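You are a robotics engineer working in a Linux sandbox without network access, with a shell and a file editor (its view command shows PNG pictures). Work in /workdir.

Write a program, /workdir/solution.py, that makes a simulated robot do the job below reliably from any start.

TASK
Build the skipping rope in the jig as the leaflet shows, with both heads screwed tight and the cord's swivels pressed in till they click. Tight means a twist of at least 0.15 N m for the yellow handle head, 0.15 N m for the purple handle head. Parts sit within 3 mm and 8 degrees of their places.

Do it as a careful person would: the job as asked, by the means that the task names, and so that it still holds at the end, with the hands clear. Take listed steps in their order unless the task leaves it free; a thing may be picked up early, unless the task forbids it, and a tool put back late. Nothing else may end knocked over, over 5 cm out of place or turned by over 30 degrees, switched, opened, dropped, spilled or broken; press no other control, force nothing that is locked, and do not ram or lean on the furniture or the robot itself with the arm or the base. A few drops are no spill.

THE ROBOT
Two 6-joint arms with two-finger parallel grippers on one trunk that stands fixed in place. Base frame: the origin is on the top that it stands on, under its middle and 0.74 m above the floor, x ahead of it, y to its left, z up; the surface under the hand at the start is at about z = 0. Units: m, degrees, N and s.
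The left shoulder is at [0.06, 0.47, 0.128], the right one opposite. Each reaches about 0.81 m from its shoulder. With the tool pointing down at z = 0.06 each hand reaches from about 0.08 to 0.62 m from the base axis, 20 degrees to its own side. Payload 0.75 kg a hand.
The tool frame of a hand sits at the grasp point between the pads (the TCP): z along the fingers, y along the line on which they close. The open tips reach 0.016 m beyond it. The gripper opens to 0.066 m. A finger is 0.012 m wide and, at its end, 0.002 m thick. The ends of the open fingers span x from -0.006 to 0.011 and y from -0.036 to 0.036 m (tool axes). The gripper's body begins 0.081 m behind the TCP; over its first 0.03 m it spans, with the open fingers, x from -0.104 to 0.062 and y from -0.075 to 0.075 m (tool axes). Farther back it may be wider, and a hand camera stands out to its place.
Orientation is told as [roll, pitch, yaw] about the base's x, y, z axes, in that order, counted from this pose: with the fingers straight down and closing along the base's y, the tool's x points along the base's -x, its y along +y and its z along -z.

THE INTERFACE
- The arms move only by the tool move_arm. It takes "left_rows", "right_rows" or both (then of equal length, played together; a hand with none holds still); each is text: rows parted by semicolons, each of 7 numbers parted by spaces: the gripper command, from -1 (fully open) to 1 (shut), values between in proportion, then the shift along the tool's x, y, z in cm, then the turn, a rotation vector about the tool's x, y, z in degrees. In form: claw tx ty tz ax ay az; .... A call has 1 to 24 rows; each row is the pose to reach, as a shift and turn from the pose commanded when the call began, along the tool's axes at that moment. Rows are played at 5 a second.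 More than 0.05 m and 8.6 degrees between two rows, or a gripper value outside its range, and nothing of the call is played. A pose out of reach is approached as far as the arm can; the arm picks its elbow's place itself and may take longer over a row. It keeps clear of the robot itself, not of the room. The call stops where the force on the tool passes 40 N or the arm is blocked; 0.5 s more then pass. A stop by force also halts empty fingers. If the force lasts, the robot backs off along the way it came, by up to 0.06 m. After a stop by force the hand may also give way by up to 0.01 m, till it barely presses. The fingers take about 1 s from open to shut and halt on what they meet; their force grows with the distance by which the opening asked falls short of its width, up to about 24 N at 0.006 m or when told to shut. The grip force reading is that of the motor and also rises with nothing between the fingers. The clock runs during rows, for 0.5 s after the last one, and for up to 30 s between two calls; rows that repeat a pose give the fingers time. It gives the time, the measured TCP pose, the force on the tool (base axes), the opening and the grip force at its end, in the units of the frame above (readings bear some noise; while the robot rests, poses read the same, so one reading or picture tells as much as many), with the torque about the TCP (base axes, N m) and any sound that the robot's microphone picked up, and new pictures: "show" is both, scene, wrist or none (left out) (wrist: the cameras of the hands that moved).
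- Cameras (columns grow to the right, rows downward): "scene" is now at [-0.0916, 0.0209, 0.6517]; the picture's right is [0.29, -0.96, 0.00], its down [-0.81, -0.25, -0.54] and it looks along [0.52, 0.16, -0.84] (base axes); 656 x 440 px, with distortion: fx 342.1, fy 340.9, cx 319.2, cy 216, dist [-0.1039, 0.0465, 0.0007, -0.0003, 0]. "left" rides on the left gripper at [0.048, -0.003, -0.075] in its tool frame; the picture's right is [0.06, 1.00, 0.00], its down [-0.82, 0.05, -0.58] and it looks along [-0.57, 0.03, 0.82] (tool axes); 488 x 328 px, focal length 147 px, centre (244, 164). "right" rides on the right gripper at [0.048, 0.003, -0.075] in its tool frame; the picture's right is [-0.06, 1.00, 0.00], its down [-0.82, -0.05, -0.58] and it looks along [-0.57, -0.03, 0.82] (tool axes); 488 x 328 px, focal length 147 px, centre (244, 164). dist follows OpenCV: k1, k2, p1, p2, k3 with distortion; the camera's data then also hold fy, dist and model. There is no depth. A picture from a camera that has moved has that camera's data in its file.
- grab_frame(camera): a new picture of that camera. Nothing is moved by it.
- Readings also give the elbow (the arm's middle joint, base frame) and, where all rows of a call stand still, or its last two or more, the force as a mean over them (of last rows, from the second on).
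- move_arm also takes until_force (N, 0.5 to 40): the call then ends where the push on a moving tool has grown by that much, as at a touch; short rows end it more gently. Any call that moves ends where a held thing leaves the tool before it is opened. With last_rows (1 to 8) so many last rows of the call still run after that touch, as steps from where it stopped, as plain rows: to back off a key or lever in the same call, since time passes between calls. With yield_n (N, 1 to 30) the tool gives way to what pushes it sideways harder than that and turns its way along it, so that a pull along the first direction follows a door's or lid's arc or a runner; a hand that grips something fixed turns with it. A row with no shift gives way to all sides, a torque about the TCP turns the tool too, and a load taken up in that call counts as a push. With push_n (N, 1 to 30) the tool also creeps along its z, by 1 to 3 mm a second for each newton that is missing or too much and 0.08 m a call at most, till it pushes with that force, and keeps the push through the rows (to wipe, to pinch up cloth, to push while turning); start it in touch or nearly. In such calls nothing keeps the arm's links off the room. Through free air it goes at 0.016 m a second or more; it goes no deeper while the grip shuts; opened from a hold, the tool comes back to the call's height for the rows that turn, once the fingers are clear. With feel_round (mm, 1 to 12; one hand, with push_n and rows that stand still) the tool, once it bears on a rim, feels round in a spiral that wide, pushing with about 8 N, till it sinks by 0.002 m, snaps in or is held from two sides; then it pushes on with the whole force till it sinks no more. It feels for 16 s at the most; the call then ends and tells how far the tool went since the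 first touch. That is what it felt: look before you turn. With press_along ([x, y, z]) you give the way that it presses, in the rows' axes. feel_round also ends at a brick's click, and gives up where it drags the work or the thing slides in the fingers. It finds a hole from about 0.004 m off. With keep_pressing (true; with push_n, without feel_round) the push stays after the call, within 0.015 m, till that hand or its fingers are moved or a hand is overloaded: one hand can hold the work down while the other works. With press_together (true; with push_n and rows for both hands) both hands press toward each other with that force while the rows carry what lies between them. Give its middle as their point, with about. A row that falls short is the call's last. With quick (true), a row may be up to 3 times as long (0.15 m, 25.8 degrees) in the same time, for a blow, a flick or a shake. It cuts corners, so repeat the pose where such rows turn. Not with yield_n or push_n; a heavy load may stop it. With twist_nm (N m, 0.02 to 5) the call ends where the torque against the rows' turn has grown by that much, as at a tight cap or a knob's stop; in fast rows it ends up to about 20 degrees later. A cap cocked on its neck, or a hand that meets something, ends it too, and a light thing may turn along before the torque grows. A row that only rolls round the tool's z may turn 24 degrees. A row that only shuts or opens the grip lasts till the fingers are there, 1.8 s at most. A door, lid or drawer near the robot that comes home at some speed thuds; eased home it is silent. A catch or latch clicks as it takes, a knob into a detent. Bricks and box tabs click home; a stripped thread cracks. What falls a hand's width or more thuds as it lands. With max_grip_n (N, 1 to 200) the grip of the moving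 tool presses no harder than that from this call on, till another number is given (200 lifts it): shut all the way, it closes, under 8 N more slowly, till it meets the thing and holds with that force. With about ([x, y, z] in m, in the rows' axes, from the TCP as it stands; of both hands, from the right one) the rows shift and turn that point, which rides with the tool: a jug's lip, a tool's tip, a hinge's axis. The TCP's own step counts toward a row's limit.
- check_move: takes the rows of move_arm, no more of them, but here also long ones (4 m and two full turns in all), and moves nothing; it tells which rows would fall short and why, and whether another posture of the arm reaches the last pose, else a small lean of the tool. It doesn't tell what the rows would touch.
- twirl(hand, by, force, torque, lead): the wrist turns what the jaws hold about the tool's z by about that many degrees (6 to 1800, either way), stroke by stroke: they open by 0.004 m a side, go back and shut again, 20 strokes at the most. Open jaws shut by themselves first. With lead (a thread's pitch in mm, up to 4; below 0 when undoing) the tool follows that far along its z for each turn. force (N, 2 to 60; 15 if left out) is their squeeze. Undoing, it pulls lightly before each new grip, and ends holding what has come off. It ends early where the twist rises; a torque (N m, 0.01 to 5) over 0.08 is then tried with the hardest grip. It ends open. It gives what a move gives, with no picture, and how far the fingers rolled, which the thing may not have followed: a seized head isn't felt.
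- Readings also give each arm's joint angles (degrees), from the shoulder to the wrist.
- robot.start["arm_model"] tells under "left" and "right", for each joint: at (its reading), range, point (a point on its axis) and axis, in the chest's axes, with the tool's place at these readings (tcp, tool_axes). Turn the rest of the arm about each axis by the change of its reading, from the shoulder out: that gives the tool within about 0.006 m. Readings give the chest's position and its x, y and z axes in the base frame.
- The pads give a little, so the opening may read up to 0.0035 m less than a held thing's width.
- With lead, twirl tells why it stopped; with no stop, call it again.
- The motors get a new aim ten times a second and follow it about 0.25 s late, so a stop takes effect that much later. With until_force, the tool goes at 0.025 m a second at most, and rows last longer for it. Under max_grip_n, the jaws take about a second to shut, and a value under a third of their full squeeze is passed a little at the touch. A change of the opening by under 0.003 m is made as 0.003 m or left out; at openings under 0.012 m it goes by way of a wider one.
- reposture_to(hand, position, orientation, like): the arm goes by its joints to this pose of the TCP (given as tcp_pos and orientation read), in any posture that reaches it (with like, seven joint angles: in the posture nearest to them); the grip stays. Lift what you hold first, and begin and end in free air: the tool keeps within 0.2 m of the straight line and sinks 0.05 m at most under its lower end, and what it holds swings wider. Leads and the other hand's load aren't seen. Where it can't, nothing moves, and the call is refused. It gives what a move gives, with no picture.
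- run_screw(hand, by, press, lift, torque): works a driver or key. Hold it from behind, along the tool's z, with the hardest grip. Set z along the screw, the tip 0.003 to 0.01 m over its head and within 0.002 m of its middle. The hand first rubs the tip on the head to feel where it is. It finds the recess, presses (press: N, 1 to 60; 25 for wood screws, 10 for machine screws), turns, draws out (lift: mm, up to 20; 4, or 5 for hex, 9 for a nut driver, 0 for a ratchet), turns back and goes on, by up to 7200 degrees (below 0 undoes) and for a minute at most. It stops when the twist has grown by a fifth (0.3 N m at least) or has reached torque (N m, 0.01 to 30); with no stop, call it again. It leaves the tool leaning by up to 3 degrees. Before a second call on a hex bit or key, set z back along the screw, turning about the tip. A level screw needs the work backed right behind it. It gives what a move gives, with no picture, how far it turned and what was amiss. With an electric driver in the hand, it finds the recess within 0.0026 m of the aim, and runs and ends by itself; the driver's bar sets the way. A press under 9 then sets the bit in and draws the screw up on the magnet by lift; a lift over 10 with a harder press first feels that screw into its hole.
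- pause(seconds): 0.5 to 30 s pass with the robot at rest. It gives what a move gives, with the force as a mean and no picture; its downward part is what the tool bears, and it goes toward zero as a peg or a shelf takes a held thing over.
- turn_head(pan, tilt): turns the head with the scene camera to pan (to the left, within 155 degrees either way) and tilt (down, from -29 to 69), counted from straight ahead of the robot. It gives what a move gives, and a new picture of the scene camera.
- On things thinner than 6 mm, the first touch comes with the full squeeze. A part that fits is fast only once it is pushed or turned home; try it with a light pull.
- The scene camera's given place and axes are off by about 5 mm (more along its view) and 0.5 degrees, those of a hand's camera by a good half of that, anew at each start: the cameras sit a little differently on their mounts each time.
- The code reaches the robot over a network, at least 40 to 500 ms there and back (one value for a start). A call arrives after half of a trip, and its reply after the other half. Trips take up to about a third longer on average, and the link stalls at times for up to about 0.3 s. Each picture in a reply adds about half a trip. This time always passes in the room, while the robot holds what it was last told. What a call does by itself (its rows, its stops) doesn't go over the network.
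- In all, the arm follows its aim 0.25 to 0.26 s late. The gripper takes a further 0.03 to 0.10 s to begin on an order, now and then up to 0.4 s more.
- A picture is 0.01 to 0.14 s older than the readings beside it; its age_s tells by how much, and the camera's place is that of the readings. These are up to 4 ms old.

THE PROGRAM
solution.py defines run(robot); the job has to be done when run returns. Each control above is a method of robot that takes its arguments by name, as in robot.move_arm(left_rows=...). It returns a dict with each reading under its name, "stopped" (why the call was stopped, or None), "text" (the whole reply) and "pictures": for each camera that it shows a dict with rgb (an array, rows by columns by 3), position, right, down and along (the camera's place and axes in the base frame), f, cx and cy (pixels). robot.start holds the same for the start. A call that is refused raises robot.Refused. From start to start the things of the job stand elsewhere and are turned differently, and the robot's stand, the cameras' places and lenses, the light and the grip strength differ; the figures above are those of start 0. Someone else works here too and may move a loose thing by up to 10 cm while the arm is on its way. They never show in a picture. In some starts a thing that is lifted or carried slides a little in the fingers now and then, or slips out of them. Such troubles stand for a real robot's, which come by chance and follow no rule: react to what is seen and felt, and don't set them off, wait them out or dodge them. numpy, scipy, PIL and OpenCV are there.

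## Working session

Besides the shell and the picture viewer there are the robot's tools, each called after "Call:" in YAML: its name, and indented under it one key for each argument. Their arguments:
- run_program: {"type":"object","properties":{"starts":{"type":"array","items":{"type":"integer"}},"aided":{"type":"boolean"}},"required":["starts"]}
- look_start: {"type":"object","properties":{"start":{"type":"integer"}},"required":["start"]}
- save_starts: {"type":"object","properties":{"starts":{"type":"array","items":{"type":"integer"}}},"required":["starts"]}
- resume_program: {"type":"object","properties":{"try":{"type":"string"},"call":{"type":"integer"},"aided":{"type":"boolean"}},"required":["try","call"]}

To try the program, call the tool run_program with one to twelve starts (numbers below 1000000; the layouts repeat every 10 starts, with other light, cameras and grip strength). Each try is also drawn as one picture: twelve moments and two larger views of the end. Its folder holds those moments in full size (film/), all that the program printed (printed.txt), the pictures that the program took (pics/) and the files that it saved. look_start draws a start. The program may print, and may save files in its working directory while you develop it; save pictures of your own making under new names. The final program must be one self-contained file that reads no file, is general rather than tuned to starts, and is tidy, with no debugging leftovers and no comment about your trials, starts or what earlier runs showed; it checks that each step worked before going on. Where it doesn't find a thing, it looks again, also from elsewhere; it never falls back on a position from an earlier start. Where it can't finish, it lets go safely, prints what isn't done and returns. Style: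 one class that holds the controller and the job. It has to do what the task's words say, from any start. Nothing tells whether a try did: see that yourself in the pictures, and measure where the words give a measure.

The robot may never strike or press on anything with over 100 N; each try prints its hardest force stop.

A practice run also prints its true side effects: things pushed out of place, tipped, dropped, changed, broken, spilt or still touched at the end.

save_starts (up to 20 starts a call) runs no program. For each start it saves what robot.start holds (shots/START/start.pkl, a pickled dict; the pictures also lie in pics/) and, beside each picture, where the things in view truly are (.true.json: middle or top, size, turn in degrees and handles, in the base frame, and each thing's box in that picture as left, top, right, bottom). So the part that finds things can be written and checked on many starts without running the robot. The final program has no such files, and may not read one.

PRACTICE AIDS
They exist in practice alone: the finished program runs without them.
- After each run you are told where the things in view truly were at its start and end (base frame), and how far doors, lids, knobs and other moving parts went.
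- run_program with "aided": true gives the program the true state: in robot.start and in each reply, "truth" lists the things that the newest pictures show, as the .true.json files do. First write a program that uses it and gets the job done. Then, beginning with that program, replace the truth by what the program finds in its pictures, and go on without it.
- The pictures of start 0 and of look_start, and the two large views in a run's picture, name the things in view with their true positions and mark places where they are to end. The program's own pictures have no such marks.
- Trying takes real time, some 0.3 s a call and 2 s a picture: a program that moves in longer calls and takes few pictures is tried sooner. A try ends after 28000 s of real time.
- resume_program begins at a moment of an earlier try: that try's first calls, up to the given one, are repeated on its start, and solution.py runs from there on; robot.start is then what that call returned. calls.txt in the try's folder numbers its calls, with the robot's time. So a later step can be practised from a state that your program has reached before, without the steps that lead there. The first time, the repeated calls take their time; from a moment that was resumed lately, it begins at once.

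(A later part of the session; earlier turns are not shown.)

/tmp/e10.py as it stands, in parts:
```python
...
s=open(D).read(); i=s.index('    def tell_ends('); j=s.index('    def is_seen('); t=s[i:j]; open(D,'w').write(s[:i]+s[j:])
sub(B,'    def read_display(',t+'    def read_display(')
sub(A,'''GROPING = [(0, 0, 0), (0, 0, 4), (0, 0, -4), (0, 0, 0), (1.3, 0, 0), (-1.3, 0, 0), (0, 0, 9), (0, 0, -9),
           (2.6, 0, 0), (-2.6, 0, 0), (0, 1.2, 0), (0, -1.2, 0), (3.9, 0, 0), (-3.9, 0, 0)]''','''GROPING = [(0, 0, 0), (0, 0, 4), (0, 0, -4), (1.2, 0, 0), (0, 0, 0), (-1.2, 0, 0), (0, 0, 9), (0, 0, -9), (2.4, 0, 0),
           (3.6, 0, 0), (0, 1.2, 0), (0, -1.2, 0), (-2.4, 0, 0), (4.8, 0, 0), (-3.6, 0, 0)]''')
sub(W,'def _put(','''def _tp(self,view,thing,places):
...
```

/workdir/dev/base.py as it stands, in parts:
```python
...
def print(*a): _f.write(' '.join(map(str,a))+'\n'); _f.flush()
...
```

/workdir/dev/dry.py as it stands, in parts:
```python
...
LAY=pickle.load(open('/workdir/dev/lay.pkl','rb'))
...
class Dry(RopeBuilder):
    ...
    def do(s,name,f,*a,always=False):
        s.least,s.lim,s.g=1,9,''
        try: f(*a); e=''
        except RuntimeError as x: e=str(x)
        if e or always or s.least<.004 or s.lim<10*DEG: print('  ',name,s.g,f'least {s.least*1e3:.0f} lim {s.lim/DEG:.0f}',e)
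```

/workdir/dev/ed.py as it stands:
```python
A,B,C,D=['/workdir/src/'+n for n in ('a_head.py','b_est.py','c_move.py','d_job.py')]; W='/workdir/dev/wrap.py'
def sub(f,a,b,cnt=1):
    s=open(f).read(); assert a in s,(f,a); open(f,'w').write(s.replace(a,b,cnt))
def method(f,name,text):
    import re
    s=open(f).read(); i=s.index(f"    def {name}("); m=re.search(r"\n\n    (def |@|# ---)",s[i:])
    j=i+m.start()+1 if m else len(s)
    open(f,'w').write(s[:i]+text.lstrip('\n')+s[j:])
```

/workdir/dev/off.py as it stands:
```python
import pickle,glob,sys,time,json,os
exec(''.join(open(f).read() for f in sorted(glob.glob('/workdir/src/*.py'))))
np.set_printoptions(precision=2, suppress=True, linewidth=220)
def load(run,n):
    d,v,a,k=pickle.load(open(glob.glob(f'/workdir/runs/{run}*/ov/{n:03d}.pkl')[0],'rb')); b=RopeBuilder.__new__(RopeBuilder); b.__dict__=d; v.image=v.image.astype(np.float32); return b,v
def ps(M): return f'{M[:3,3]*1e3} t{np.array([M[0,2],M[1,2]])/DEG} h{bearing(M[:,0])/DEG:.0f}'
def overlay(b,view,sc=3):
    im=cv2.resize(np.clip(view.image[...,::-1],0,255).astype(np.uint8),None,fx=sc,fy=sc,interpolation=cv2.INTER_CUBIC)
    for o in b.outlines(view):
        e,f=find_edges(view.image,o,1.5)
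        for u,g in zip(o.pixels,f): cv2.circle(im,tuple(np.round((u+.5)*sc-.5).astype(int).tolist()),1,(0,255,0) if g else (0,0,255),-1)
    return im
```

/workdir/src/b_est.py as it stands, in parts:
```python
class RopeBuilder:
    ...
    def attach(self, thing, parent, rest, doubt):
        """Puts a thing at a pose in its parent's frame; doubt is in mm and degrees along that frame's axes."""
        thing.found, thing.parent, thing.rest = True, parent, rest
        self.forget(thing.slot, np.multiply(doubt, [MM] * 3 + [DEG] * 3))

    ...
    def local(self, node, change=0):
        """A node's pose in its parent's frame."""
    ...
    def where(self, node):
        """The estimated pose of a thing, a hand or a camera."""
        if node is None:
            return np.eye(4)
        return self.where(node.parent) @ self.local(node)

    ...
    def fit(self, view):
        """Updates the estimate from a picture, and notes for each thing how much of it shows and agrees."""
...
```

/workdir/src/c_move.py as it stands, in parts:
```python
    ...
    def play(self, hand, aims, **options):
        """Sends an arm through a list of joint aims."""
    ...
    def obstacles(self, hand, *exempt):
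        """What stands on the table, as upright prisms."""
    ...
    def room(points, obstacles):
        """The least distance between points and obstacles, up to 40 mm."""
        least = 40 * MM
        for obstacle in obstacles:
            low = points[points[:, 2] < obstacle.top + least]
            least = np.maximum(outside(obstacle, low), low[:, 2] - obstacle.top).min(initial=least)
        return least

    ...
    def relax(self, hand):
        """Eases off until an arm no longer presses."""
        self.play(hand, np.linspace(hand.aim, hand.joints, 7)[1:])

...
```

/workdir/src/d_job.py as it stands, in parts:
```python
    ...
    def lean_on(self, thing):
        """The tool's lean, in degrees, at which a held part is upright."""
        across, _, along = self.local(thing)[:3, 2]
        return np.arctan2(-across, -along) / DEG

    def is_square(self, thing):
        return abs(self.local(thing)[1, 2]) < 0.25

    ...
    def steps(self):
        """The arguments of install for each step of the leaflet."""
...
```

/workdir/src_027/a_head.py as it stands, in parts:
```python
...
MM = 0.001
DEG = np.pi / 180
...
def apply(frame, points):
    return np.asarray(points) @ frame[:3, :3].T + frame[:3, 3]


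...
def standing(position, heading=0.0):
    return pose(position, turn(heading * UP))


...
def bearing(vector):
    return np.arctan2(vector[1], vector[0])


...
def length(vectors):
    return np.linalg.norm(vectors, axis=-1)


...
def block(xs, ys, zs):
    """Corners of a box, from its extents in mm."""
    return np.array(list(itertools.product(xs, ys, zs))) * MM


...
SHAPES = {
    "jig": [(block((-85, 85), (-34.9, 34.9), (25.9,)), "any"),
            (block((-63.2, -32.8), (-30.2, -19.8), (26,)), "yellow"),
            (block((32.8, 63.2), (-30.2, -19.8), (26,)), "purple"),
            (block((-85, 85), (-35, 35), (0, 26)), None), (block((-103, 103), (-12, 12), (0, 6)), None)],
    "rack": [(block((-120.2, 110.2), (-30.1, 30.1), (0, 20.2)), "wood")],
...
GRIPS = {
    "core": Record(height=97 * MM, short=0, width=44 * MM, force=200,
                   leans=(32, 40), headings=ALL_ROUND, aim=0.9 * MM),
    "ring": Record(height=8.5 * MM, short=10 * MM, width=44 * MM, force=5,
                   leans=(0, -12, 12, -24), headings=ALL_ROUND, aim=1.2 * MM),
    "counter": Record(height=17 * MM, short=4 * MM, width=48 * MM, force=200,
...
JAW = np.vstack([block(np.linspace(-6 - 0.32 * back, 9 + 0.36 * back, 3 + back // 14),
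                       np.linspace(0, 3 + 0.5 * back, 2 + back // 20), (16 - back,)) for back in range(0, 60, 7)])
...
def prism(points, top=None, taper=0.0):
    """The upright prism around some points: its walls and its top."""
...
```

```bash
cd /workdir; for k in 90 91 92 93 94 95 96 97 98 99; do echo "== $k"; awk '/STEP .* yellow head on/{p=1} p' runs/028_start$k/out.txt | grep -E '^(STEP|DROP|SETBACK|FAILED|MARK|put_down|UNSEEN)' | sed -E "s/ \['.*//; s/ t\[.*//; s/ on .*//; s/SETBACK [0-9]+ the .* has slipped.*//; s/MARK //; s/put_down ([0-9]+) [a-z]+ [a-z]+/put \1/" | cut -c1-70 | tr '\n' ';' ; echo; done
```

```text
== 90
STEP 107 yellow head;done 202;STEP 202 purple head;done 302;STEP 302 yellow swivel;DROP 325 yellow swivel [327.3 -10.7 159. ];;put 366 89;;UNSEEN 451 yellow swivel 0.0 0.0 [ 0. 0. 29.];UNSEEN 469 yellow swivel 0.0 0.0 [ 0. 0. 29.];UNSEEN 479 yellow swivel 0.0 0.0 [ 0. 0. 29.];UNSEEN 486 yellow swivel 0.0 0.0 [ 0. 0. 29.];UNSEEN 493 yellow swivel 0.0 0.0 [ 0. 0. 29.];SETBACK 753 practice limit;FAILED yellow swivel practice limit;STEP 754 purple swivel;DROP 770 purple swivel [279.5 -45.1 138.5];;done 847;
== 91
STEP 168 yellow head;done 258;STEP 258 purple head;done 361;STEP 361 yellow swivel;DROP 377 yellow swivel [336.1 10.4 177.1];;put 395 -86;done 521;STEP 521 purple swivel;DROP 538 purple swivel [250.6 3.4 156.8];;;FAILED purple swivel row 1 steps farther than a row can; nothing moved;
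== 92
STEP 139 yellow head;done 234;STEP 234 purple head;done 324;STEP 324 yellow swivel;DROP 343 yellow swivel [333. -13.9 176.8];;done 461;STEP 461 purple swivel;DROP 483 purple swivel [277.7 7.3 169.6];;UNSEEN 649 purple swivel 0.0 0.0 [ 0. 0. 29.];done 649;
== 93
STEP 149 yellow head;done 242;STEP 242 purple head;done 337;STEP 337 yellow swivel;DROP 365 yellow swivel [361.7 -16.6 172.3];;put 412 104;done 581;STEP 581 purple swivel;DROP 603 purple swivel [324.2 42.2 186.2];;put 634 -109;SETBACK 1032 practice limit;FAILED purple swivel practice limit;put 1032 63;
== 94
STEP 153 yellow head;done 237;STEP 237 purple head;done 324;STEP 324 yellow swivel;DROP 352 yellow swivel [379.9 4.5 177.5];;put 381 64;done 481;STEP 481 purple swivel;DROP 496 purple swivel [328.6 1.4 163.9];;done 602;
== 95
STEP 141 yellow head;done 238;STEP 238 purple head;DROP 250 purple head [405.9 314.8 96.5];;DROP 268 purple head [388. 243.6 167.8];;done 355;
== 96
STEP 143 yellow head;done 244;STEP 244 purple head;done 345;STEP 345 yellow swivel;DROP 364 yellow swivel [349.2 -47.7 144.9];;SETBACK 660 the yellow swivel does not go into place;SETBACK 796 practice limit;FAILED yellow swivel practice limit;put 796 55;
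== 97
STEP 215 yellow head;done 294;STEP 294 purple head;done 384;STEP 384 yellow swivel;DROP 412 yellow swivel [289.8 -47.3 136.6];;SETBACK 438 the left hand stopped: stopped in row 5 (left hand): the h;put 463 -47;done 557;STEP 557 purple swivel;DROP 573 purple swivel [266.9 -31.4 147.8];;put 592 -105;done 709;
== 98
STEP 159 yellow head;put 172 -12;done 286;STEP 286 purple head;done 377;STEP 377 yellow swivel;DROP 403 yellow swivel [327.8 -9.6 179.2];;put 421 92;done 577;STEP 577 purple swivel;DROP 592 purple swivel [278.7 12.2 176. ];;done 821;
== 99
STEP 136 yellow head;DROP 155 yellow head [417. 270.3 65.9];;done 257;STEP 257 purple head;DROP 270 purple head [407.5 373.2 85.9];;put 295 54;DROP 325 purple head [161.8 224.3 74.9];;done 404;
```

```bash
cd /workdir && tail -32 runs/028_start91/out.txt | cut -c1-260; tail -22 runs/028_start91/rc.txt | cut -c1-170
```

```text
look 590 right pswi:0.4 HELD 0.4 [16.8 -2.1 22.6] t[-49.3 0.4] h90
look 590 right pswi:0.4 HELD 0.4 [16.7 -2.1 22.8] t[-49.3 0.5] h90
look 590 right pswi:0.4 HELD 0.4 [16.8 -2.1 22.6] t[-49.3 0.4] h90
look 590 right pswi:0.5 HELD 0.5 [16.2 -2.1 24. ] t[-49.4 0.5] h90
look 590 right pswi:0.4 HELD 0.4 [16.8 -2.1 22.6] t[-49.3 0.4] h90
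look 591 left pswi:0.1 HELD 0.1 [16.8 -2.1 22.6] t[-49.3 0.4] h90
settle 14 calls err [-0.2 -0.1 -1.8] [-0.1 0.4 -0.1]
look 606 right yswi:0.4 pswi:0.4 HELD 0.4 [16.8 -2.1 22.8] t[-49.4 0.5] h90
look 606 right yswi:0.4 pswi:0.4 HELD 0.4 [16.5 -2.2 22.8] t[-49.4 0.5] h90
look 606 right yswi:0.4 pswi:0.4 HELD 0.4 [16.8 -2.1 22.8] t[-49.4 0.5] h90
look 606 right yswi:0.4 pswi:0.4 HELD 0.4 [15.3 -2.2 25.2] t[-49.2 0.7] h90
look 606 right yswi:0.4 pswi:0.4 HELD 0.4 [16.8 -2.1 22.8] t[-49.4 0.5] h90
look 607 left pswi:0.2 HELD 0.2 [16.8 -2.1 22.8] t[-49.4 0.5] h90
settle 11 calls err [-0.1 -0.2 0.3] [-0.2 0. -0.2]
look 619 right yswi:0.5 pswi:0.4 HELD 0.4 [16.7 -2.2 22.9] t[-49.4 0.5] h90
look 619 right yswi:0.5 pswi:0.4 HELD 0.4 [16.7 -2.2 23.1] t[-49.4 0.6] h90
look 619 right yswi:0.5 pswi:0.4 HELD 0.4 [16.7 -2.2 22.9] t[-49.4 0.5] h90
look 619 right yswi:0.5 pswi:0.5 HELD 0.5 [16.3 -2.2 24.1] t[-49.5 0.6] h90
look 619 right yswi:0.5 pswi:0.4 HELD 0.4 [16.7 -2.2 22.9] t[-49.4 0.5] h90
look 620 left pswi:0.2 HELD 0.2 [16.7 -2.2 22.9] t[-49.4 0.5] h90
settle 13 calls err [ 0. -0.2 1.8] [ 0.2 -0.5 0.1]
look 634 right pswi:0.4 HELD 0.4 [16.6 -2.2 23.1] t[-49.2 0.4] h90
look 634 right pswi:0.4 HELD 0.4 [16.8 -1.9 23.3] t[-49.5 0.4] h90
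look 634 right pswi:0.4 HELD 0.4 [16.6 -2.2 23.1] t[-49.2 0.4] h90
look 635 left pswi:0.2 HELD 0.2 [16.6 -2.2 23.1] t[-49.2 0.4] h90
settle 7 calls err [ 0.1 0.1 -0.7] [-0.2 0.3 -0.3]
hovering purple swivel [-0.3 -0.3 5.3] at [335.4 95.5 177.8]
TRUE purple handle core [0.338, 0.092, 0.076] -2.0 0 [0.008, 0.145]
TRUE purple handle head [0.338, 0.092, 0.153] -7.0 0 [0.134, 0.172]
dip 10.3 sunk 10.3 in 12 [-0.3 0.1 1. ]
SETBACK 688 the purple swivel has slipped out of the fingers ['press_swivel', 'press_home', 'dip', 'dip', 'play', 'play', 'play']
FAILED purple swivel row 1 steps farther than a row can; nothing moved
670 951.9 move_arm right {} [0.3463, 0.0802, 0.1927] F[3.8, 3.6, 14.9] M[0.09, 0.14, 0.08] w0.0151 g33.2 
671 953.1 move_arm right {} [0.3462, 0.0797, 0.1927] F[2.3, 3.5, 14.2] M[0.16, 0.2, 0.07] w0.0151 g32.9 
672 954.3 move_arm right {} [0.3468, 0.0795, 0.1928] F[-1.3, -1.8, 13.2] M[0.22, 0.12, -0.03] w0.0151 g33.8 
673 955.6 move_arm right {} [0.3468, 0.0794, 0.1928] F[-0.4, 0.3, 15.3] M[0.25, 0.18, 0.0] w0.0151 g33.0 
674 956.8 move_arm right {} [0.3467, 0.0792, 0.1927] F[2.6, 3.3, 16.7] M[0.11, 0.17, 0.06] w0.0151 g33.0 
675 958.0 move_arm right {} [0.3476, 0.0795, 0.1929] F[-3.0, -3.1, 15.2] M[0.27, 0.17, -0.11] w0.0151 g32.7 
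676 959.2 move_arm right {} [0.3471, 0.0791, 0.1929] F[-3.3, -2.3, 18.5] M[0.24, 0.14, -0.06] w0.0151 g32.8 
677 960.4 move_arm right {} [0.3469, 0.0793, 0.1927] F[-0.8, 0.1, 19.0] M[0.18, 0.16, -0.03] w0.0151 g32.6 
678 961.7 move_arm right {} [0.3465, 0.0792, 0.1927] F[-2.8, -2.5, 18.7] M[0.25, 0.14, -0.07] w0.0151 g33.2 
679 962.9 move_arm right {} [0.346, 0.0793, 0.1926] F[2.5, 2.4, 22.3] M[0.18, 0.13, 0.04] w0.0151 g32.8 
680 964.2 move_arm right {} [0.3469, 0.0801, 0.1925] F[2.3, 3.9, 22.6] M[0.18, 0.18, 0.06] w0.0151 g32.4 
681 965.5 move_arm right {} [0.3471, 0.0796, 0.1921] F[1.4, 1.2, 21.8] M[0.28, 0.2, -0.03] w0.0148 g32.8 
682 966.7 move_arm right {} [0.3471, 0.0785, 0.1917] F[-2.0, -3.5, 20.3] M[0.34, 0.19, 0.01] w0.0148 g32.9 
683 967.9 move_arm right {} [0.3472, 0.0785, 0.1916] F[-0.9, -0.9, 23.6] M[0.29, 0.26, 0.08] w0.0148 g33.2 
684 969.2 move_arm right {} [0.3476, 0.0788, 0.1916] F[0.1, -0.6, 24.3] M[0.34, 0.24, 0.1] w0.0148 g33.0 
685 970.4 move_arm right {} [0.3483, 0.0796, 0.1917] F[1.8, 1.5, 26.8] M[0.3, 0.27, 0.08] w0.0148 g32.7 
686 971.6 move_arm right {} [0.348, 0.0793, 0.1917] F[3.9, 3.4, 27.5] M[0.34, 0.23, 0.09] w0.0148 g33.2 
687 972.8 move_arm right {} [0.3477, 0.0785, 0.1918] F[-2.8, -3.3, 23.1] M[0.38, 0.18, -0.07] w0.0148 g32.9 
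688 974.0 move_arm right {} [0.3481, 0.0784, 0.1914] F[-2.8, -3.5, 22.3] M[0.28, 0.06, -0.03] w0.0026 g33.0 
689 976.6 pause left {'seconds': 2} [0.2268, 0.1172, 0.1964] F[-0.2, -0.5, 0.4] M[-0.04, -0.02, 0.03] w0.0661 g0.1 
690 981.3 move_arm left {} [0.2317, 0.3528, 0.2186] F[0.7, -0.3, -0.7] M[-0.04, -0.04, 0.0] w0.0661 g0.0 
691 984.7 move_arm left {} [0.2368, 0.5999, 0.2374] F[-0.9, -0.4, -1.4] M[0.05, -0.06, -0.04] w0.0661 g0.1 
```

```bash
cd /workdir && cat dev/zoom.py dev/lg.sh; W=150 sh dev/lg.sh 028_start91 538 590 'grasp|true|poses|ends|HELD|finds' | awk '!s[$1 $2]++ || $1!="look"' | head -24; echo; W=150 sh dev/lg.sh 028_start96 364 460 'grasp|true|poses|ends|HELD|finds|dip|TRUE.*swivel' | awk '!s[$1 $2]++ || $1!="look"' | head -40
```

```text
exec(open('/workdir/dev/off.py').read())
# zoom.py run thingname height n...
tiles=[]
for n in map(int,sys.argv[4:]):
    b,v=load(sys.argv[1],n); b.fit(v); s=[t for t in b.things if t.name==sys.argv[2]]; s=next((t for t in s if t.parent and t.parent.kind=='hand'),s[0])
    P=np.linalg.inv(b.where(v.camera))@b.where(s)
    c=project(v,apply(P,float(sys.argv[3])*MM*UP)); R=int(v.focal[0]*.03/P[2,3]); sc=200/R
    M=np.float32([[sc,0,(R-c[0])*sc],[0,sc,(R-c[1])*sc]])
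    im=cv2.warpAffine(np.clip(v.image[...,::-1]*1.3,0,255).astype(np.uint8),M,(400,400),flags=cv2.INTER_CUBIC)
    for o in b.traces(v):
        if o.owner is s and o.tone is None:
            for u in o.pixels: cv2.circle(im,tuple(np.int32((u-c+R)*sc).tolist()),1,(255,255,0),-1)
    for o in b.outlines(v):
        e,f=find_edges(v.image,o,1.5)
        for u,g in zip(o.pixels,f): cv2.circle(im,tuple(np.int32((u-c+R)*sc).tolist()),1,(0,255,0) if g else (0,0,255),-1)
    cv2.putText(im,f'{n} {v.camera.name} s{s.support:.2f}',(3,14),0,.5,(0,0,255)); tiles.append(im)
k=min(len(tiles),3) if len(tiles)!=4 else 2
while len(tiles)%k: tiles.append(0*tiles[0])
cv2.imwrite('/workdir/v/z.png',np.vstack([np.hstack(tiles[i:i+k]) for i in range(0,len(tiles),k)]))
# usage: lg.sh run from to [pattern]
awk -v a=$2 -v b=$3 '{ if ($2 ~ /^[0-9]+$/ && $1!="settle") n=$2+0; if (n>=a && n<=b) print }' /workdir/runs/$1*/out.txt | grep -v '^settle' | grep -v "N'\]$" | grep -vE '^look [0-9]+ [a-z]+$' | grep -E "${4:-.}" | awk '{ if ($1=="look" && $2==p) {last=$0; next} if (last) print last; last=""; if ($1=="look") {last=$0; p=$2} else print } END {if (last) print last}' | cut -c1-${W:-140}
missing ['purple swivel'] finds [] 0
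missing ['purple swivel'] finds [('purple swivel', [209.0, -45.0], 90)] 1
grasp 547 purple swivel mid [193.7 -49. 29.1] axis [-9.3 -3.7 0.4] right w30 lean-28 head-158 0s
poses 551 purple swivel 8 0.76
grasp 553 purple swivel mid [197. -48.6 28.2] axis [-7.2 -6.9 0.4] right w30 lean-28 head-136 0s
poses 556 purple swivel 8 0.76
grasp 558 purple swivel mid [197.4 -49. 27.7] axis [-7.2 -6.9 0.8] right w30 lean-25 head-136 0s
look 566 right HELD 0.5 [17.3 -2.3 21.7] t[-49.5 0.8] h89
ends 566 purple swivel 0
look 578 right pswi:0.4 HELD 0.4 [17. -1.9 22.3] t[-49.5 0.3] h90
look 579 left pswi:0.1 HELD 0.1 [17. -1.9 22.3] t[-49.5 0.3] h90
look 590 right pswi:0.4 HELD 0.4 [16.8 -2.1 22.6] t[-49.3 0.4] h90

missing ['yellow swivel'] finds [('yellow swivel', [452.0, -81.0], 90)] 1
grasp 370 yellow swivel mid [438.4 -82.2 8.9] axis [-9.9 0.8 0.7] left w30 lean35 head-4 0s
true [0.436, -0.086, 0.012] yaw -114.0 tilt 88
poses 373 yellow swivel 8 0.65
grasp 375 yellow swivel mid [439.3 -81.3 8.1] axis [-9.3 3.7 -0.2] left w30 lean-36 head-202 0s
true [0.436, -0.086, 0.012] yaw -114.0 tilt 88
look 384 left HELD 0.6 [11.6 0.3 14.6] t[-46.8 -2.2] h-88
ends 384 yellow swivel 8
look 399 left HELD 0.7 [11.9 0.3 14. ] t[-46.9 -1.7] h-89
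look 400 right pcor:0.4 yswi:0.0 HELD 0.0 [11.9 0.3 14. ] t[-46.9 -1.7] h-89
look 405 left HELD 0.7 [12.1 0.4 13.7] t[-47.1 -1.8] h-89
look 406 right pcor:0.3 yswi:0.0 HELD 0.0 [12.1 0.4 13.7] t[-47.1 -1.8] h-89
TRUE yellow swivel [0.337, 0.189, 0.191] 45.0 5 [0.175, 0.207]
dip 8.4 sunk 3.9 in 6 [-1. 0.5 4.7]
look 414 left HELD 0.7 [11.9 0.5 13.7] t[-46.8 -2. ] h-88
look 415 right pcor:0.4 yswi:0.0 HELD 0.0 [11.9 0.5 13.7] t[-46.8 -2. ] h-88
look 422 left HELD 0.7 [11.9 0.6 13.6] t[-46.7 -2.1] h-88
look 423 right pcor:0.3 yswi:0.0 HELD 0.0 [11.9 0.6 13.6] t[-46.7 -2.1] h-88
TRUE yellow swivel [0.339, 0.189, 0.192] 45.0 4 [0.176, 0.208]
dip 9.1 sunk 4.5 in 8 [-0.3 1.4 4.7]
look 433 left HELD 0.7 [11.8 0.6 13.7] t[-46.6 -2. ] h-89
look 434 right pcor:0.3 yswi:0.0 HELD 0.0 [11.8 0.6 13.7] t[-46.6 -2. ] h-89
look 441 left HELD 0.7 [11.8 0.6 13.7] t[-46.5 -2.1] h-89
look 442 right pcor:0.3 yswi:0.0 HELD 0.0 [11.8 0.6 13.7] t[-46.5 -2.1] h-89
TRUE yellow swivel [0.337, 0.19, 0.194] 45.0 3 [0.178, 0.21]
dip 11.1 sunk 6.2 in 9 [ 1.1 -1.2 4.2]
look 453 left HELD 0.8 [11.8 0.6 13.7] t[-46.5 -2.1] h-89
look 454 right pcor:0.4 yswi:0.0 HELD 0.0 [11.8 0.6 13.7] t[-46.5 -2.1] h-89
```

```bash
cd /workdir && export OMP_NUM_THREADS=1; python3 dev/zoom.py 028_start91 'purple swivel' 15 556 590 591; cp v/z.png v/z1.png; python3 dev/zoom.py 028_start96 'yellow swivel' 15 373 405 406; python3 -c "
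import cv2,numpy as np
cv2.imwrite('v/z.png',np.vstack([cv2.imread('v/z1.png'),cv2.imread('v/z.png')]))"; W=150 sh dev/lg.sh 028_start93 603 740 'grasp|true|poses|ends|HELD|finds|dip|TRUE.*purple swivel' | head -40
```

```text
missing ['purple swivel'] finds [] 0
missing ['purple swivel'] finds [('purple swivel', [335.0, 0.0], 90)] 1
grasp 613 purple swivel mid [333.7 16. 8.6] axis [-2.5 9.7 -0. ] right w44 lean-20 head-80 2s
poses 617 purple swivel 8 0.87
grasp 619 purple swivel mid [324.5 14.2 8.9] axis [5.6 8.3 0.1] right w44 lean-20 head-130 2s
poses 625 purple swivel 8 0.78
grasp 627 purple swivel mid [324.3 14. 8.3] axis [5.7 8.2 0.2] right w44 lean-20 head-130 3s
look 633 right HELD 1.0 [-19.5 0.6 4.3] t[54.3 -2.8] h165
ends 633 purple swivel 4
look 635 right HELD 1.0 [-19.6 0.4 4.7] t[54.4 -2. ] h165
poses 648 purple swivel 8 0.92
grasp 650 purple swivel mid [196.1 33.4 9. ] axis [-8.8 4.7 0.1] right w30 lean-29 head-208 0s
poses 654 purple swivel 8 0.97
grasp 656 purple swivel mid [196.6 33.1 8.3] axis [-8.7 4.9 0.1] right w30 lean-29 head-210 0s
look 660 right HELD 0.9 [15.7 -0.1 21.1] t[-49.7 0.6] h-161
ends 660 purple swivel 0
look 671 right phea:0.3 HELD 0.8 [15.9 -0.4 20.8] t[-50.1 1. ] h-160
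look 672 left phea:0.1 HELD 1.0 [16. -0.4 20.7] t[-50. 1.] h-160
look 681 right phea:0.3 HELD 0.8 [16.1 -0.5 20.6] t[-50.2 1.3] h-160
look 682 left phea:0.2 HELD 0.8 [16.2 -0.5 20.4] t[-50.2 1.3] h-160
look 697 right phea:0.4 HELD 0.7 [16.2 -0.5 20.3] t[-50.2 1.5] h-160
look 698 left phea:0.2 HELD 0.4 [16.2 -0.5 20.3] t[-50.3 1.5] h-159
look 704 right phea:0.3 HELD 0.7 [16.2 -0.5 20.3] t[-50.3 1.4] h-159
look 705 left phea:0.1 HELD 0.0 [16.2 -0.5 20.3] t[-50.3 1.4] h-159
look 720 right phea:0.5 HELD 0.8 [16.3 -0.5 20.2] t[-50.4 1.4] h-159
look 721 left phea:0.2 HELD 0.0 [16.3 -0.5 20.2] t[-50.4 1.4] h-159
dip 12.2 sunk 7.5 in 11 [0.3 3. 5.6]
```

View /workdir/v/z.png

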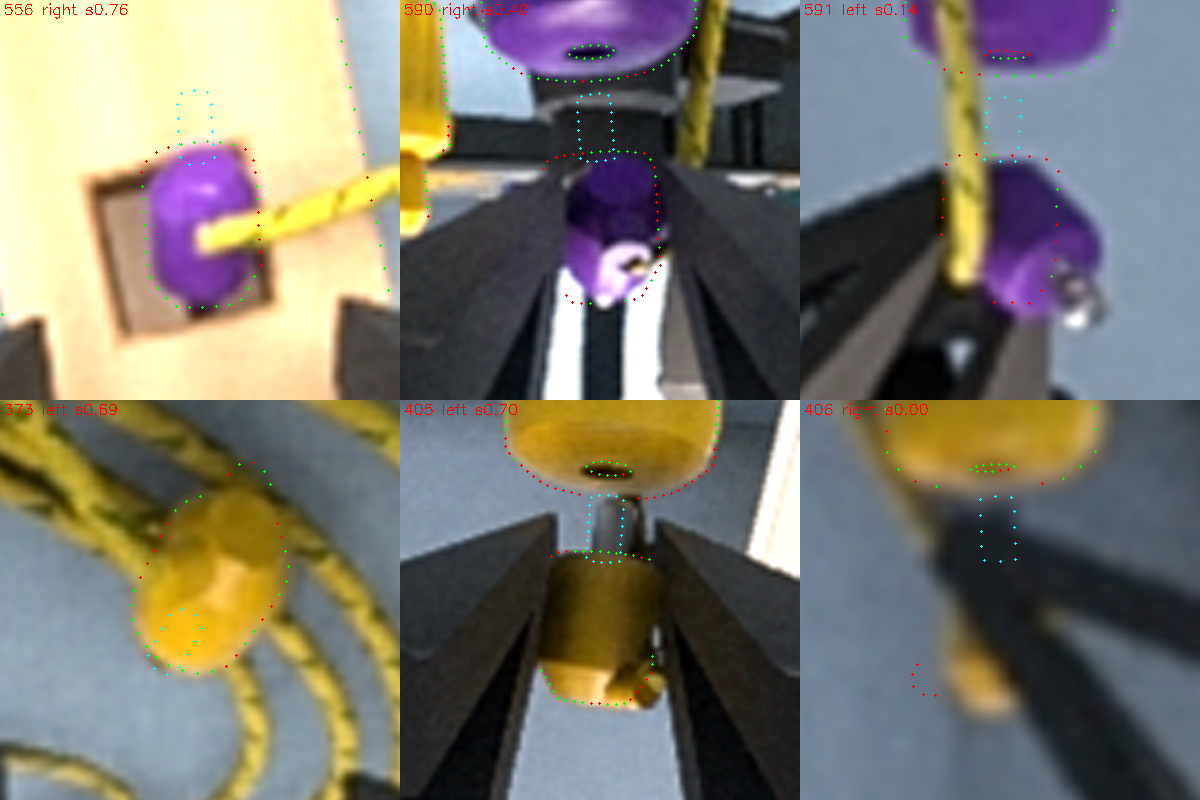

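```bash
cd /workdir && export OMP_NUM_THREADS=1; python3 dev/zoom.py 028_start93 'purple swivel' 8 671 672 721; cp v/z.png v/z1.png;  W=150 sh dev/lg.sh 028_start90 366 500 'grasp|true|poses|HELD|finds|dip|TRUE.*swivel|SETB|>' | head -30;  W=150 sh dev/lg.sh 028_start93 720 1040 'dip|hovering|TRUE purple handle head' | head -12;  grep -E '^settle' runs/028_start93/out.txt | tail -22 | cut -c1-70
```

```text
look 367 left HELD 0.6 [15.3 0.5 15.2] t[-57.3 -0.7] h61
poses 377 yellow swivel 8 0.81
true [0.121, 0.211, 0.009] yaw -4.0 tilt 90
grasp 379 yellow swivel mid [121.3 211.1 6.6] axis [ 0.5 -10. -0.6] left w30 lean-34 head-87 0s
true [0.121, 0.211, 0.009] yaw -4.0 tilt 90
poses 382 yellow swivel 8 0.82
grasp 384 yellow swivel mid [121. 213.4 7.8] axis [ -0.3 -10. 0.4] left w30 lean-40 head-92 0s
true [0.121, 0.211, 0.009] yaw -4.0 tilt 90
look 393 left HELD 0.8 [13.5 -0.3 26. ] t[-42.9 1.9] h-92
look 406 left HELD 0.8 [13.5 0.1 26.5] t[-43.1 0.8] h-91
look 407 right HELD 0.6 [14. 0. 25.5] t[-43.3 0.7] h-91
look 412 left HELD 0.8 [14. 0.1 25.7] t[-43.1 0.3] h-90
look 413 right HELD 0.5 [14. 0.1 25.6] t[-43.3 0.3] h-90
TRUE yellow swivel [0.338, 0.189, 0.193] 80.0 3 [0.178, 0.208]
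dip 10.0 sunk 10.5 in 11 [-0.9 1.3 1.3]
dip 12.0 sunk 2.8 in 17 [-2. -0.6 33.2]
SETBACK 446 the yellow swivel has slipped out of the fingers ['press_swivel', 'press_home', 'set_jaws', 'play', 'play', 'play']
TRUE yellow swivel [0.315, 0.181, 0.14] yaw 5.0 tilt 47 [0.122, 0.158]
TRUE purple swivel [0.233, -0.168, 0.026] yaw -61.0 tilt 0 [0.011, 0.041]
TRUE yellow swivel [0.312, 0.191, 0.143] yaw 9.0 tilt 63 [0.127, 0.159]
TRUE yellow swivel [0.316, 0.179, 0.14] yaw 11.0 tilt 53 [0.123, 0.157]
TRUE yellow swivel [0.316, 0.197, 0.144] yaw -33.0 tilt 62 [0.126, 0.161]
TRUE yellow swivel [0.315, 0.181, 0.14] yaw 11.0 tilt 56 [0.123, 0.157]
missing ['yellow swivel'] finds [] 0
missing ['yellow swivel'] finds [] 0
hovering purple swivel [-0.4 -0.7 7.2] at [338.5 95.9 179.9]
TRUE purple handle head [0.345, 0.092, 0.153] -107.0 3 [0.133, 0.173]
dip 12.2 sunk 7.5 in 11 [0.3 3. 5.6]
hovering purple swivel [-0.2 -1.7 4.5] at [339.9 94.9 177.4]
TRUE purple handle head [0.343, 0.092, 0.153] -107.0 2 [0.133, 0.173]
dip 9.5 sunk 4.8 in 15 [-0.6 -4.3 4.3]
hovering purple swivel [ 0. -0.5 8.1] at [339. 96.1 181. ]
TRUE purple handle head [0.345, 0.092, 0.153] -107.0 3 [0.133, 0.173]
dip 13.1 sunk 8.7 in 13 [0.1 2. 7.4]
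hovering purple swivel [ 0.2 -0.5 9.9] at [338. 96.1 182.8]
TRUE purple handle head [0.345, 0.092, 0.153] -107.0 3 [0.133, 0.173]
dip 14.9 sunk 10.2 in 13 [ 0.6 4.4 10. ]
settle 14 calls err [-0.3 -0.2 1.2] [ 0.7 0.1 -0.5]
settle 10 calls err [-0.1 -0.4 0.7] [-0.2 -0.4 -0.1]
settle 7 calls err [-0.2 -0. 0.8] [ 0.4 0.1 -0.1]
settle 14 calls err [-0.3 0.2 0.9] [0.3 0.3 0.1]
settle 14 calls err [ 0. -0.5 -2.1] [ 0.3 0.2 -0.2]
settle 14 calls err [-0.2 -1.2 -1.5] [ 0.4 0.3 -0.6]
settle 7 calls err [ 0.1 -0.4 0.9] [ 0.4 0.2 -0.1]
settle 8 calls err [ 0. 0.3 -2. ] [0.1 0.2 0.1]
settle 8 calls err [-0.2 -0.2 0.6] [0.1 0.4 0. ]
settle 4 calls err [-0.2 -0. 2. ] [-0.3 0.4 0.5]
settle 3 calls err [ 0.1 -0. 2.1] [-0.3 0.1 0.2]
settle 14 calls err [ 0.2 -1.3 4.5] [ 0.7 -0. -0.6]
settle 14 calls err [ 0.1 -0. -2.8] [ 0.1 0.2 -0.2]
settle 8 calls err [ 0. 0.2 -0.9] [ 0.5 0.1 -0.2]
settle 6 calls err [-0. -0.5 1.8] [ 0.5 0. -0.3]
settle 14 calls err [0.2 0. 3.9] [-0. -0.3 0. ]
settle 14 calls err [-0.4 -0.6 -1.1] [0. 0.4 0. ]
settle 2 calls err [ 0. -0.4 0.7] [ 0.5 0.2 -0.2]
settle 2 calls err [-0. -0. 0.5] [ 0.7 0.3 -0.3]
settle 5 calls err [-0.1 0.2 1.6] [ 0.9 0.2 -0.4]
settle 14 calls err [-0.2 0.3 -4. ] [-0.2 0.3 0.3]
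settle 2 calls err [-0. 0.4 -2.2] [-0.8 -0.4 0.4]
```

View /workdir/v/z1.png

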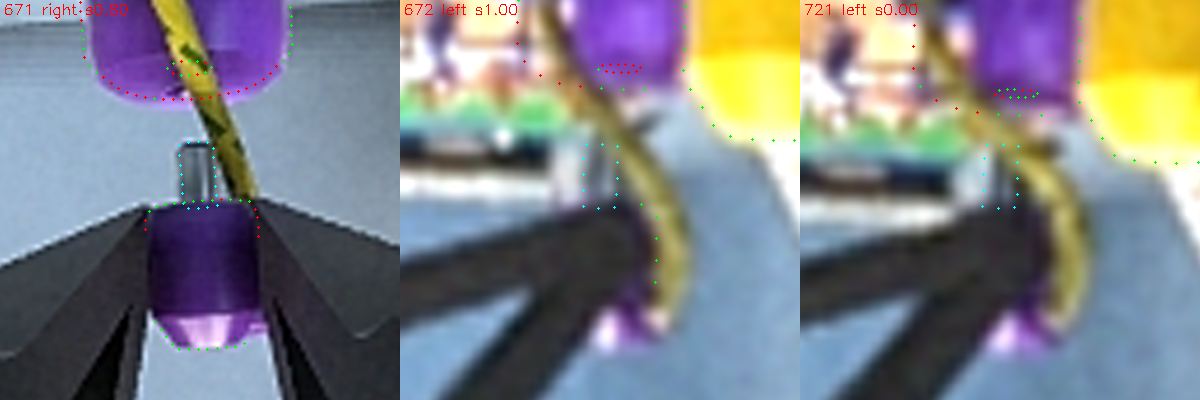

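```bash
cd /workdir && for f in t8 t9 t10 t11 t13; do echo "## $f"; head -4 dev/$f.py | cut -c1-160; done; python3 - <<'EOF'
exec(open('/workdir/dev/dry.py').read())
for i in range(10):
    J,R=LAY[i][:2]; b=Dry(i)
    P=np.array([b.where(t)[:2,3] for t in b.things if t.kind in('ring','counter','head')])
    d=length(P[:,None]-P)+np.eye(len(P))
    print(i,J[:2,3]*1e3,round(bearing(J[:,0])/DEG),R[:2,3]*1e3,round(bearing(R[:,0])/DEG),'min gap',round(d.min()*1e3),'x',P[:,0].min(),P[:,0].max(),'y',P[:,1].min(),P[:,1].max(),'shoulder',b.left.pivots[0],b.right.pivots[0], 'jigroom',round(min(b.room(np.r_[p,0][None],[prism(apply(J,q)) for q,_ in SHAPES['jig'][3:]]) for p in P)*1e3))
EOF
```

```text
## t8
exec(open('/workdir/dev/dry.py').read())
b=Dry(5); b.v=1
for c in ('purple','yellow'): b.do(c,b.set_core,c)
for c in POCKET: b.attach(b.heads[c],b.cores[c],pose(HEAD_SEAT*UP),[0]*6)
## t9
exec(open('/workdir/dev/off.py').read())
np.set_printoptions(precision=1)
for d in sorted(glob.glob(f'/workdir/runs/{sys.argv[1]}*')):
    print(d[-11:]); cks=sorted(glob.glob(d+'/ck_*.pkl'),key=lambda f:int(f.split('_')[-1][:-4]))
## t10
exec(open('/workdir/dev/off.py').read())
DBG=[]
for run,n in (('023_start51',215),('023_start51',209),('023_start53',372),('023_start53',367),('023_start53',346)):
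    b,v=load(run,n); b.snap=lambda c:v; c=b.held(b.left); h=bearing(b.where(c)[:,0]); b.find_spin(b.left,c); b.fit(v); print(run,n,round(h/DEG),'->',round(beari
## t11
exec(open('/workdir/dev/off.py').read())
m0=RopeBuilder.guesses
def m(self,view,level,free,spot,kind):
    r=list(m0(self,view,level,free,spot,kind))
## t13
exec(open('/workdir/dev/off.py').read())
DBG=[]
tiles=[]
for run,ns,yaw in (('022_start40',(379,420,427,434),-100),('023_start58',(363,369,375,392,398),-73),('023_start57',(383,392),-102),('023_start52',(530,),-149),(
0 [340. 142.] -90 [ 186. -102.] -57 min gap 55 x 0.187 0.5 y 0.173 0.525 shoulder [0.06 0.47 0.08] [ 0.06 -0.47  0.08] jigroom 40
1 [340. 136.] -90 [176. -84.] -129 min gap 52 x 0.181 0.501 y 0.205 0.566 shoulder [0.06 0.47 0.08] [ 0.06 -0.47  0.08] jigroom 13
2 [344. 142.] -90 [ 176. -128.] -114 min gap 52 x 0.196 0.457 y 0.234 0.571 shoulder [0.06 0.47 0.08] [ 0.06 -0.47  0.08] jigroom 12
3 [332. 134.] -90 [ 284. -164.] -93 min gap 64 x 0.19 0.455 y 0.221 0.574 shoulder [0.06 0.47 0.08] [ 0.06 -0.47  0.08] jigroom 40
4 [334. 148.] -90 [ 320. -130.] -78 min gap 60 x 0.233 0.531 y 0.184 0.558 shoulder [0.06 0.47 0.08] [ 0.06 -0.47  0.08] jigroom 17
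5 [332. 136.] -90 [ 278. -152.] -66 min gap 62 x 0.185 0.467 y 0.217 0.57 shoulder [0.06 0.47 0.08] [ 0.06 -0.47  0.08] jigroom 25
6 [340. 148.] -90 [ 316. -148.] -99 min gap 61 x 0.178 0.539 y 0.197 0.536 shoulder [0.06 0.47 0.08] [ 0.06 -0.47  0.08] jigroom 14
7 [352. 142.] -90 [ 176. -138.] -96 min gap 53 x 0.181 0.47 y 0.253 0.587 shoulder [0.06 0.47 0.08] [ 0.06 -0.47  0.08] jigroom 40
8 [288. 142.] -90 [ 296. -132.] -90 min gap 55 x 0.179 0.428 y 0.195 0.603 shoulder [0.06 0.47 0.08] [ 0.06 -0.47  0.08] jigroom 29
9 [344. 142.] -90 [ 178. -114.] -114 min gap 52 x 0.225 0.454 y 0.213 0.577 shoulder [0.06 0.47 0.08] [ 0.06 -0.47  0.08] jigroom 40
```

```bash
cd /workdir && cat > /tmp/e14.py <<'EOF'
exec(open('/workdir/dev/ed.py').read())
method(C,'set_jaws','''
    def set_jaws(self, hand, width, force=200):
        """Opens or shuts the fingers, with the arm relaxed."""
        if np.abs(hand.aim - hand.joints).max() > 3 * DEG:
            self.relax(hand)
        hand.jaws = width
        self.play(hand, [hand.joints] * (2 if width else 5), max_grip_n=force)
''')
method(D,'is_ready','''
    def is_ready(self, thing):
        """Whether a part is held so that it can be fitted; a swivel's pin has to stand out beyond the fingers."""
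        leans = GRIPS[thing.kind].leans
        if thing.kind == "swivel" and apply(np.linalg.inv(self.local(thing)), JAW)[:, 2].min() < 5 * MM:
            return False
        return self.is_square(thing) and min(leans) - 8 < self.lean_on(thing) < max(leans) + 8
''')
EOF
python3 /tmp/e14.py; python3 - <<'EOF'
exec(open('/workdir/dev/off.py').read())
import re
for d in sorted(glob.glob('/workdir/runs/02[468]_*')):
    L=open(d+'/out.txt').read(); out=[]
    for m in re.finditer(r'STEP \d+ (\w+) swivel on(.*?)(MARK|FAILED)',L,re.S):
        T=m[2].split('\n'); prev=False
        for j,l in enumerate(T):
            if l.startswith('look'):
                h='HELD' in l
                if h and not prev:
                    n=int(l.split()[1]); b,v=load(d[-11:],n); b.fit(v); s=b.swivels[m[1]]
                    out.append(f"{m[1][0]}{n}{'*' if s.upset else ''}:{s.support:.2f}/{apply(np.linalg.inv(b.local(s)), JAW)[:, 2].min()*1e3:.0f}{'' if 12<b.lean_on(s)<63 and b.is_square(s) else 'x'}")
                prev=h
        out.append(m[3][0])
    if out: print(d[-11:],' '.join(out))
big=[]
for d in sorted(glob.glob('/workdir/runs/024_*')):
    f=open(d+'/play.pkl','rb')
    try:
        while 1:
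            r=pickle.load(f)
            if r[2]=='set_jaws' and np.abs(r[3]-r[4]).max()>3*DEG: big.append(np.degrees(r[3]-r[4]).round(1).tolist())
    except EOFError: pass
print(len(big),big[:8])
EOF
```

```text
024_start60 y823:0.74/12 M p938:0.80/10 M
024_start61 y842:0.78/14 M p944:0.70/11 M
024_start62 y835*:0.82/14 M p914:0.84/11 M
024_start63 y881:0.85/11 M p935:0.84/12 M
024_start64 y895:0.82/13 M p971:0.88/11 M
024_start65 y832*:0.70/10 M p901:0.80/12 M
024_start66 y885:0.79/12 M p1011:0.56/11 M
024_start67 y838:0.68/13 M p904:0.52/12 M
024_start68 y1007:0.88/12 M p1087:0.82/12 M
024_start69 y850:0.79/16 M p912:0.74/10 M
026_start70 y293:0.59/12 y328*:0.08/-19x y353*:0.68/8 M p486:0.78/11 p508*:0.77/8 M
026_start73 y373:0.84/11 y401*:0.14/-6x y425*:0.85/7 M p542:0.87/11 p574*:0.85/12 M
026_start74 y332:0.80/13 y457*:0.39/-38x y487*:0.80/5 M p563:0.68/10 p597*:0.52/11x p629*:0.59/11 F
026_start75 y355:0.76/10 F p798:0.91/13 p818*:0.94/8 M
026_start77 y326:0.89/15 F p776:0.88/12 p814*:0.40/13x p879*:0.56/7 F
028_start90 y322:0.71/11 y365*:0.55/-11x y393*:0.75/10 F p767:0.62/14 p786*:0.85/10 M
028_start91 y374:0.64/13 y394*:0.72/12x y420*:0.83/7 M p535:0.62/11 p566*:0.53/10 F
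028_start92 y340:0.88/14 y359*:0.85/7 M p480:0.81/11 p507*:0.81/10 M
028_start93 y362:0.87/10 y411*:0.50/-25x y437*:0.85/7 M p600:0.50/11 p633*:1.00/-20x p660*:0.86/8 F
028_start94 y349:0.94/11 y380*:0.79/9x y406*:0.76/8 M p493:0.89/12 p530*:0.38/13 M
028_start96 y361:0.66/10 y384*:0.64/1 F
028_start97 y409:0.79/8 y462*:0.97/14x y492*:0.66/6 M p570:0.68/10 p591*:0.83/-25x p616*:0.97/9 M
028_start98 y400:0.52/13 y420*:0.65/-10x y444*:0.90/18 M p589:0.82/13 p611*:0.77/7 M
16 [[0.0, 0.0, -0.1, -0.1, -0.1, -4.0], [-0.1, -0.0, -0.1, -0.0, 0.2, -4.4], [0.0, -0.1, 0.0, -0.1, 0.0, -4.1], [0.0, 0.0, -0.1, -0.0, 0.2, -5.3], [0.0, 0.0, -0.1, 0.1, 0.1, -6.4], [0.1, 0.4, -0.2, 0.1, 0.1, -3.7], [0.1, 0.0, -0.2, -0.1, 0.2, -4.3], [0.0, -0.1, 0.1, -0.0, -0.1, -3.5]]
```

```bash
cd /workdir && cat > /tmp/e15.py <<'EOF'
exec(open('/workdir/dev/ed.py').read())
sub(C,'np.abs(hand.aim - hand.joints).max() > 3 * DEG','np.abs(hand.aim - hand.joints).sum() > 4 * DEG')
sub(D,'JAW)[:, 2].min() < 5 * MM','JAW)[:, 2].min() < 4 * MM')
EOF
python3 /tmp/e15.py; cat > dev/t17.py <<'EOF'
exec(open('/workdir/dev/dry.py').read())
FURN=[pickle.load(open(sorted(glob.glob(f'/workdir/runs/024_start6{i}/ck_*.pkl'))[0],'rb'))['furniture'] for i in range(10)]
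def one(seed,v=0):
    rng=np.random.default_rng(seed); b=Dry(seed%10); b.v=v; b.furniture=FURN[rng.integers(10)]
    b.attach(b.jig,None,standing((rng.choice([.338,.338,.338,.288,.388]),rng.choice([.14,.14,.14,.14,.09,.19]),0),-90*DEG),[0]*6)
    while 1:
        R=standing((rng.uniform(.16,.35),rng.uniform(-.2,-.07),0),rng.uniform(-132,-48)*DEG)
        pts=apply(R,block(range(-120,111,10),(-30,30),(0,)))
        if b.room(pts,[prism(apply(b.where(b.jig),q)) for q,_ in SHAPES['jig'][3:]]+b.furniture[:1])>.025: break
    b.attach(b.rack,None,R,[0]*6); P=[]; L=[t for t in b.things if t.kind in('ring','counter','head')]
    old=[b.where(t)[:3,3] for t in L]
    for t in L: t.found=False
    obs=b.obstacles(b.left)
    for t,o in list(zip(L,old)):
        while 1:
            p=o+rng.uniform(-.09,.09,3)*[1,1,0]
            if .16<p[0]<.55 and .16<p[1]<.62 and length((p-b.left.pivots[0])[:2])>.12 and all(length(p-q)>.05 for q in P) and b.room(p[None],obs)>.025: break
        P.append(p); b.attach(t,None,standing(p),[0]*6)
    print(seed,'jig',b.where(b.jig)[:2,3]*1e3,'rack',(R[:2,3]*1e3).round(),round(bearing(R[:,0])/DEG))
    for a,h,t,base,p in b.steps():
        rest = standing(p, bearing(b.where(b.jig)[:, 0]) - bearing(b.where(base)[:, 0]))
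        b.do(f'{t.name} {(b.where(t)[:2,3]*1e3).round()}',a,h,t,base,rest); b.attach(t,base,rest,[0]*6)
        if b.g.count('[')>1 and t.kind!='counter': print('   multi',t.name,b.g)
    for h in b.hands: b.do('park',b.park,h)
if len(sys.argv)==2: one(int(sys.argv[1]),1)
else:
    for seed in (range(*map(int,sys.argv[1:])) if sys.argv[1]!='l' else map(int,sys.argv[2:])): one(seed); sys.stdout.flush()
EOF
export OMP_NUM_THREADS=1; (timeout 560 python3 dev/t17.py 0 60 2 > /tmp/a.txt 2>&1 & timeout 560 python3 dev/t17.py 1 60 2 > /tmp/b.txt 2>&1; wait); cat /tmp/a.txt /tmp/b.txt | grep -v watch | sed 's/lean//g; s/turn/t/g; s/room/r/g' | cut -c1-200 > /tmp/c.txt; grep -c jig /tmp/c.txt; grep -B1 '^ ' /tmp/c.txt | grep -v '^--' | head -90
```

```text
20
0 jig [288. 140.] rack [ 168. -198.] -64
   multi purple swivel [r w30 -0 t4 st0.3 r40][r w30 29 t18 st1.7 r40]
2 jig [338. 140.] rack [ 315. -188.] -82
   yellow ring [429. 244.] [l w44 -24 t171 st2.0 r8] least 5 lim -3 
   yellow ring [198. 245.] [l w44 -0 t-2 st0.3 r40] least 5 lim 4 
   yellow ring [429. 574.] [l w44 -0 t14 st0.3 r8] least 1 lim 36 
   yellow head [420. 183.] [l w46 -0 t9 st0.2 r2] least 2 lim 15 
4 jig [388. 190.] rack [ 345. -189.] -81
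   multi yellow ring [l w44 -0 t24 st0.3 r15]P[l w44 -0 t24 st0.3 r15]
   multi yellow head [l w46 -0 t-17 st0.3 r11]P[l w46 -0 t-17 st0.3 r11]
   multi purple head [l w46 -24 t-153 st1.4 r9][l w46 -0 t-0 st0.3 r40]
   yellow swivel [ 350. -219.] [l w30 50 t-4 st1.1 r40] least 14 lim 9 
6 jig [338. 140.] rack [ 230. -151.] -49
   multi purple head [l w46 -12 t-150 st1.0 r15][l w46 0 t-0 st0.3 r40]
   yellow swivel [ 250. -174.] [l w30 50 t-46 st1.5 r28] least 18 lim 5 
   purple swivel [ 289. -219.] [r w30 30 t34 st1.5 r40] least 40 lim 8 
8 jig [338. 140.] rack [221. -97.] -59
   multi yellow ring [l w44 -0 t-1 st0.3 r18]P[l w44 -0 t-1 st0.3 r18]
10 jig [388. 140.] rack [ 317. -181.] -89
   multi purple ring [l w44 -0 t-5 st0.3 r13]P[l w44 -0 t-5 st0.3 r13]
   yellow swivel [ 318. -211.] [l w30 48 t23 st1.2 r34] least 18 lim 9 
12 jig [338. 190.] rack [ 196. -177.] -103
   multi yellow ring [l w44 -0 t3 st0.3 r35]P[l w44 -0 t3 st0.3 r35]
   yellow ring [437. 605.] [l w44 -0 t10 st0.3 r12] least 3 lim 40 
   multi yellow head [l w46 -12 t-157 st1.1 r13][l w46 -0 t-0 st0.3 r40]
16 jig [338.  90.] rack [ 178. -155.] -80
   purple ring [472. 219.] [l w44 -24 t-88 st0.6 r8] least 5 lim 7 
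   yellow ring [457. 399.] [l w44 -12 t-130 st0.8 r11] least 10 lim 3 
   yellow ring [422. 471.] [l w44 -0 t-50 st0.4 r12] least 12 lim 9 
   yellow swivel [ 183. -184.] [l w30 30 t42 st1.1 r33] least 29 lim 8 
1 jig [338.  90.] rack [187. -77.] -106
   purple ring [475. 288.] [l w44 -12 t-106 st0.6 r10] least 5 lim 3 
   purple ring [188. 288.] [l w44 -0 t5 st0.4 r40] least 10 lim 9 
   white counter [484. 347.] [l w48 -24 t-144 st1.2 r10] least 18 lim 7 
   yellow ring [339. 487.] [l w44 -0 t-3 st0.3 r40] least 27 lim 8 
3 jig [338. 140.] rack [ 312. -124.] -124
   purple head [418. 576.] [l w46 -0 t14 st0.3 r19] least 3 lim 15 
5 jig [388. 140.] rack [ 258. -163.] -127
   yellow ring [466. 547.] [l w44 -12 t129 st0.8 r8] least 1 lim 24 
9 jig [388. 190.] rack [275. -99.] -72
   purple swivel [ 303. -184.] [r w30 55 t17 st6.8 r40] least 25 lim -39 
   park  least 40 lim -92 
11 jig [338.  90.] rack [ 274. -196.] -120
   yellow swivel [ 259. -222.] [l w30 40 t12 st0.9 r30] least 22 lim 9 
13 jig [388.  90.] rack [ 314. -166.] -126
   white counter [447. 473.] [l w48 -24 t149 st1.5 r8] least -4 lim -2 
   yellow ring [276. 592.] [l w44 -0 t1 st0.3 r11] least 8 lim 6 
   yellow head [386. 278.] [l w46 -0 t-19 st0.3 r13] least 4 lim 15 
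   purple head [406. 555.] [l w46 -0 t26 st0.3 r23] least 3 lim 15 
15 jig [288.  90.] rack [ 225. -194.] -84
   yellow swivel [ 229. -224.] [l w30 48 t35 st1.4 r34] least 16 lim 7 
19 jig [338. 140.] rack [ 212. -192.] -106
   multi yellow head [l w46 -24 t-132 st1.0 r10][l w46 0 t-0 st0.3 r40]
   yellow swivel [ 204. -221.] [l w30 40 t31 st1.2 r30] least 26 lim 7 
21 jig [288. 140.] rack [ 295. -188.] -79
   multi purple ring [l w44 -0 t1 st0.2 r34]P[l w44 -0 t1 st0.2 r34]
```

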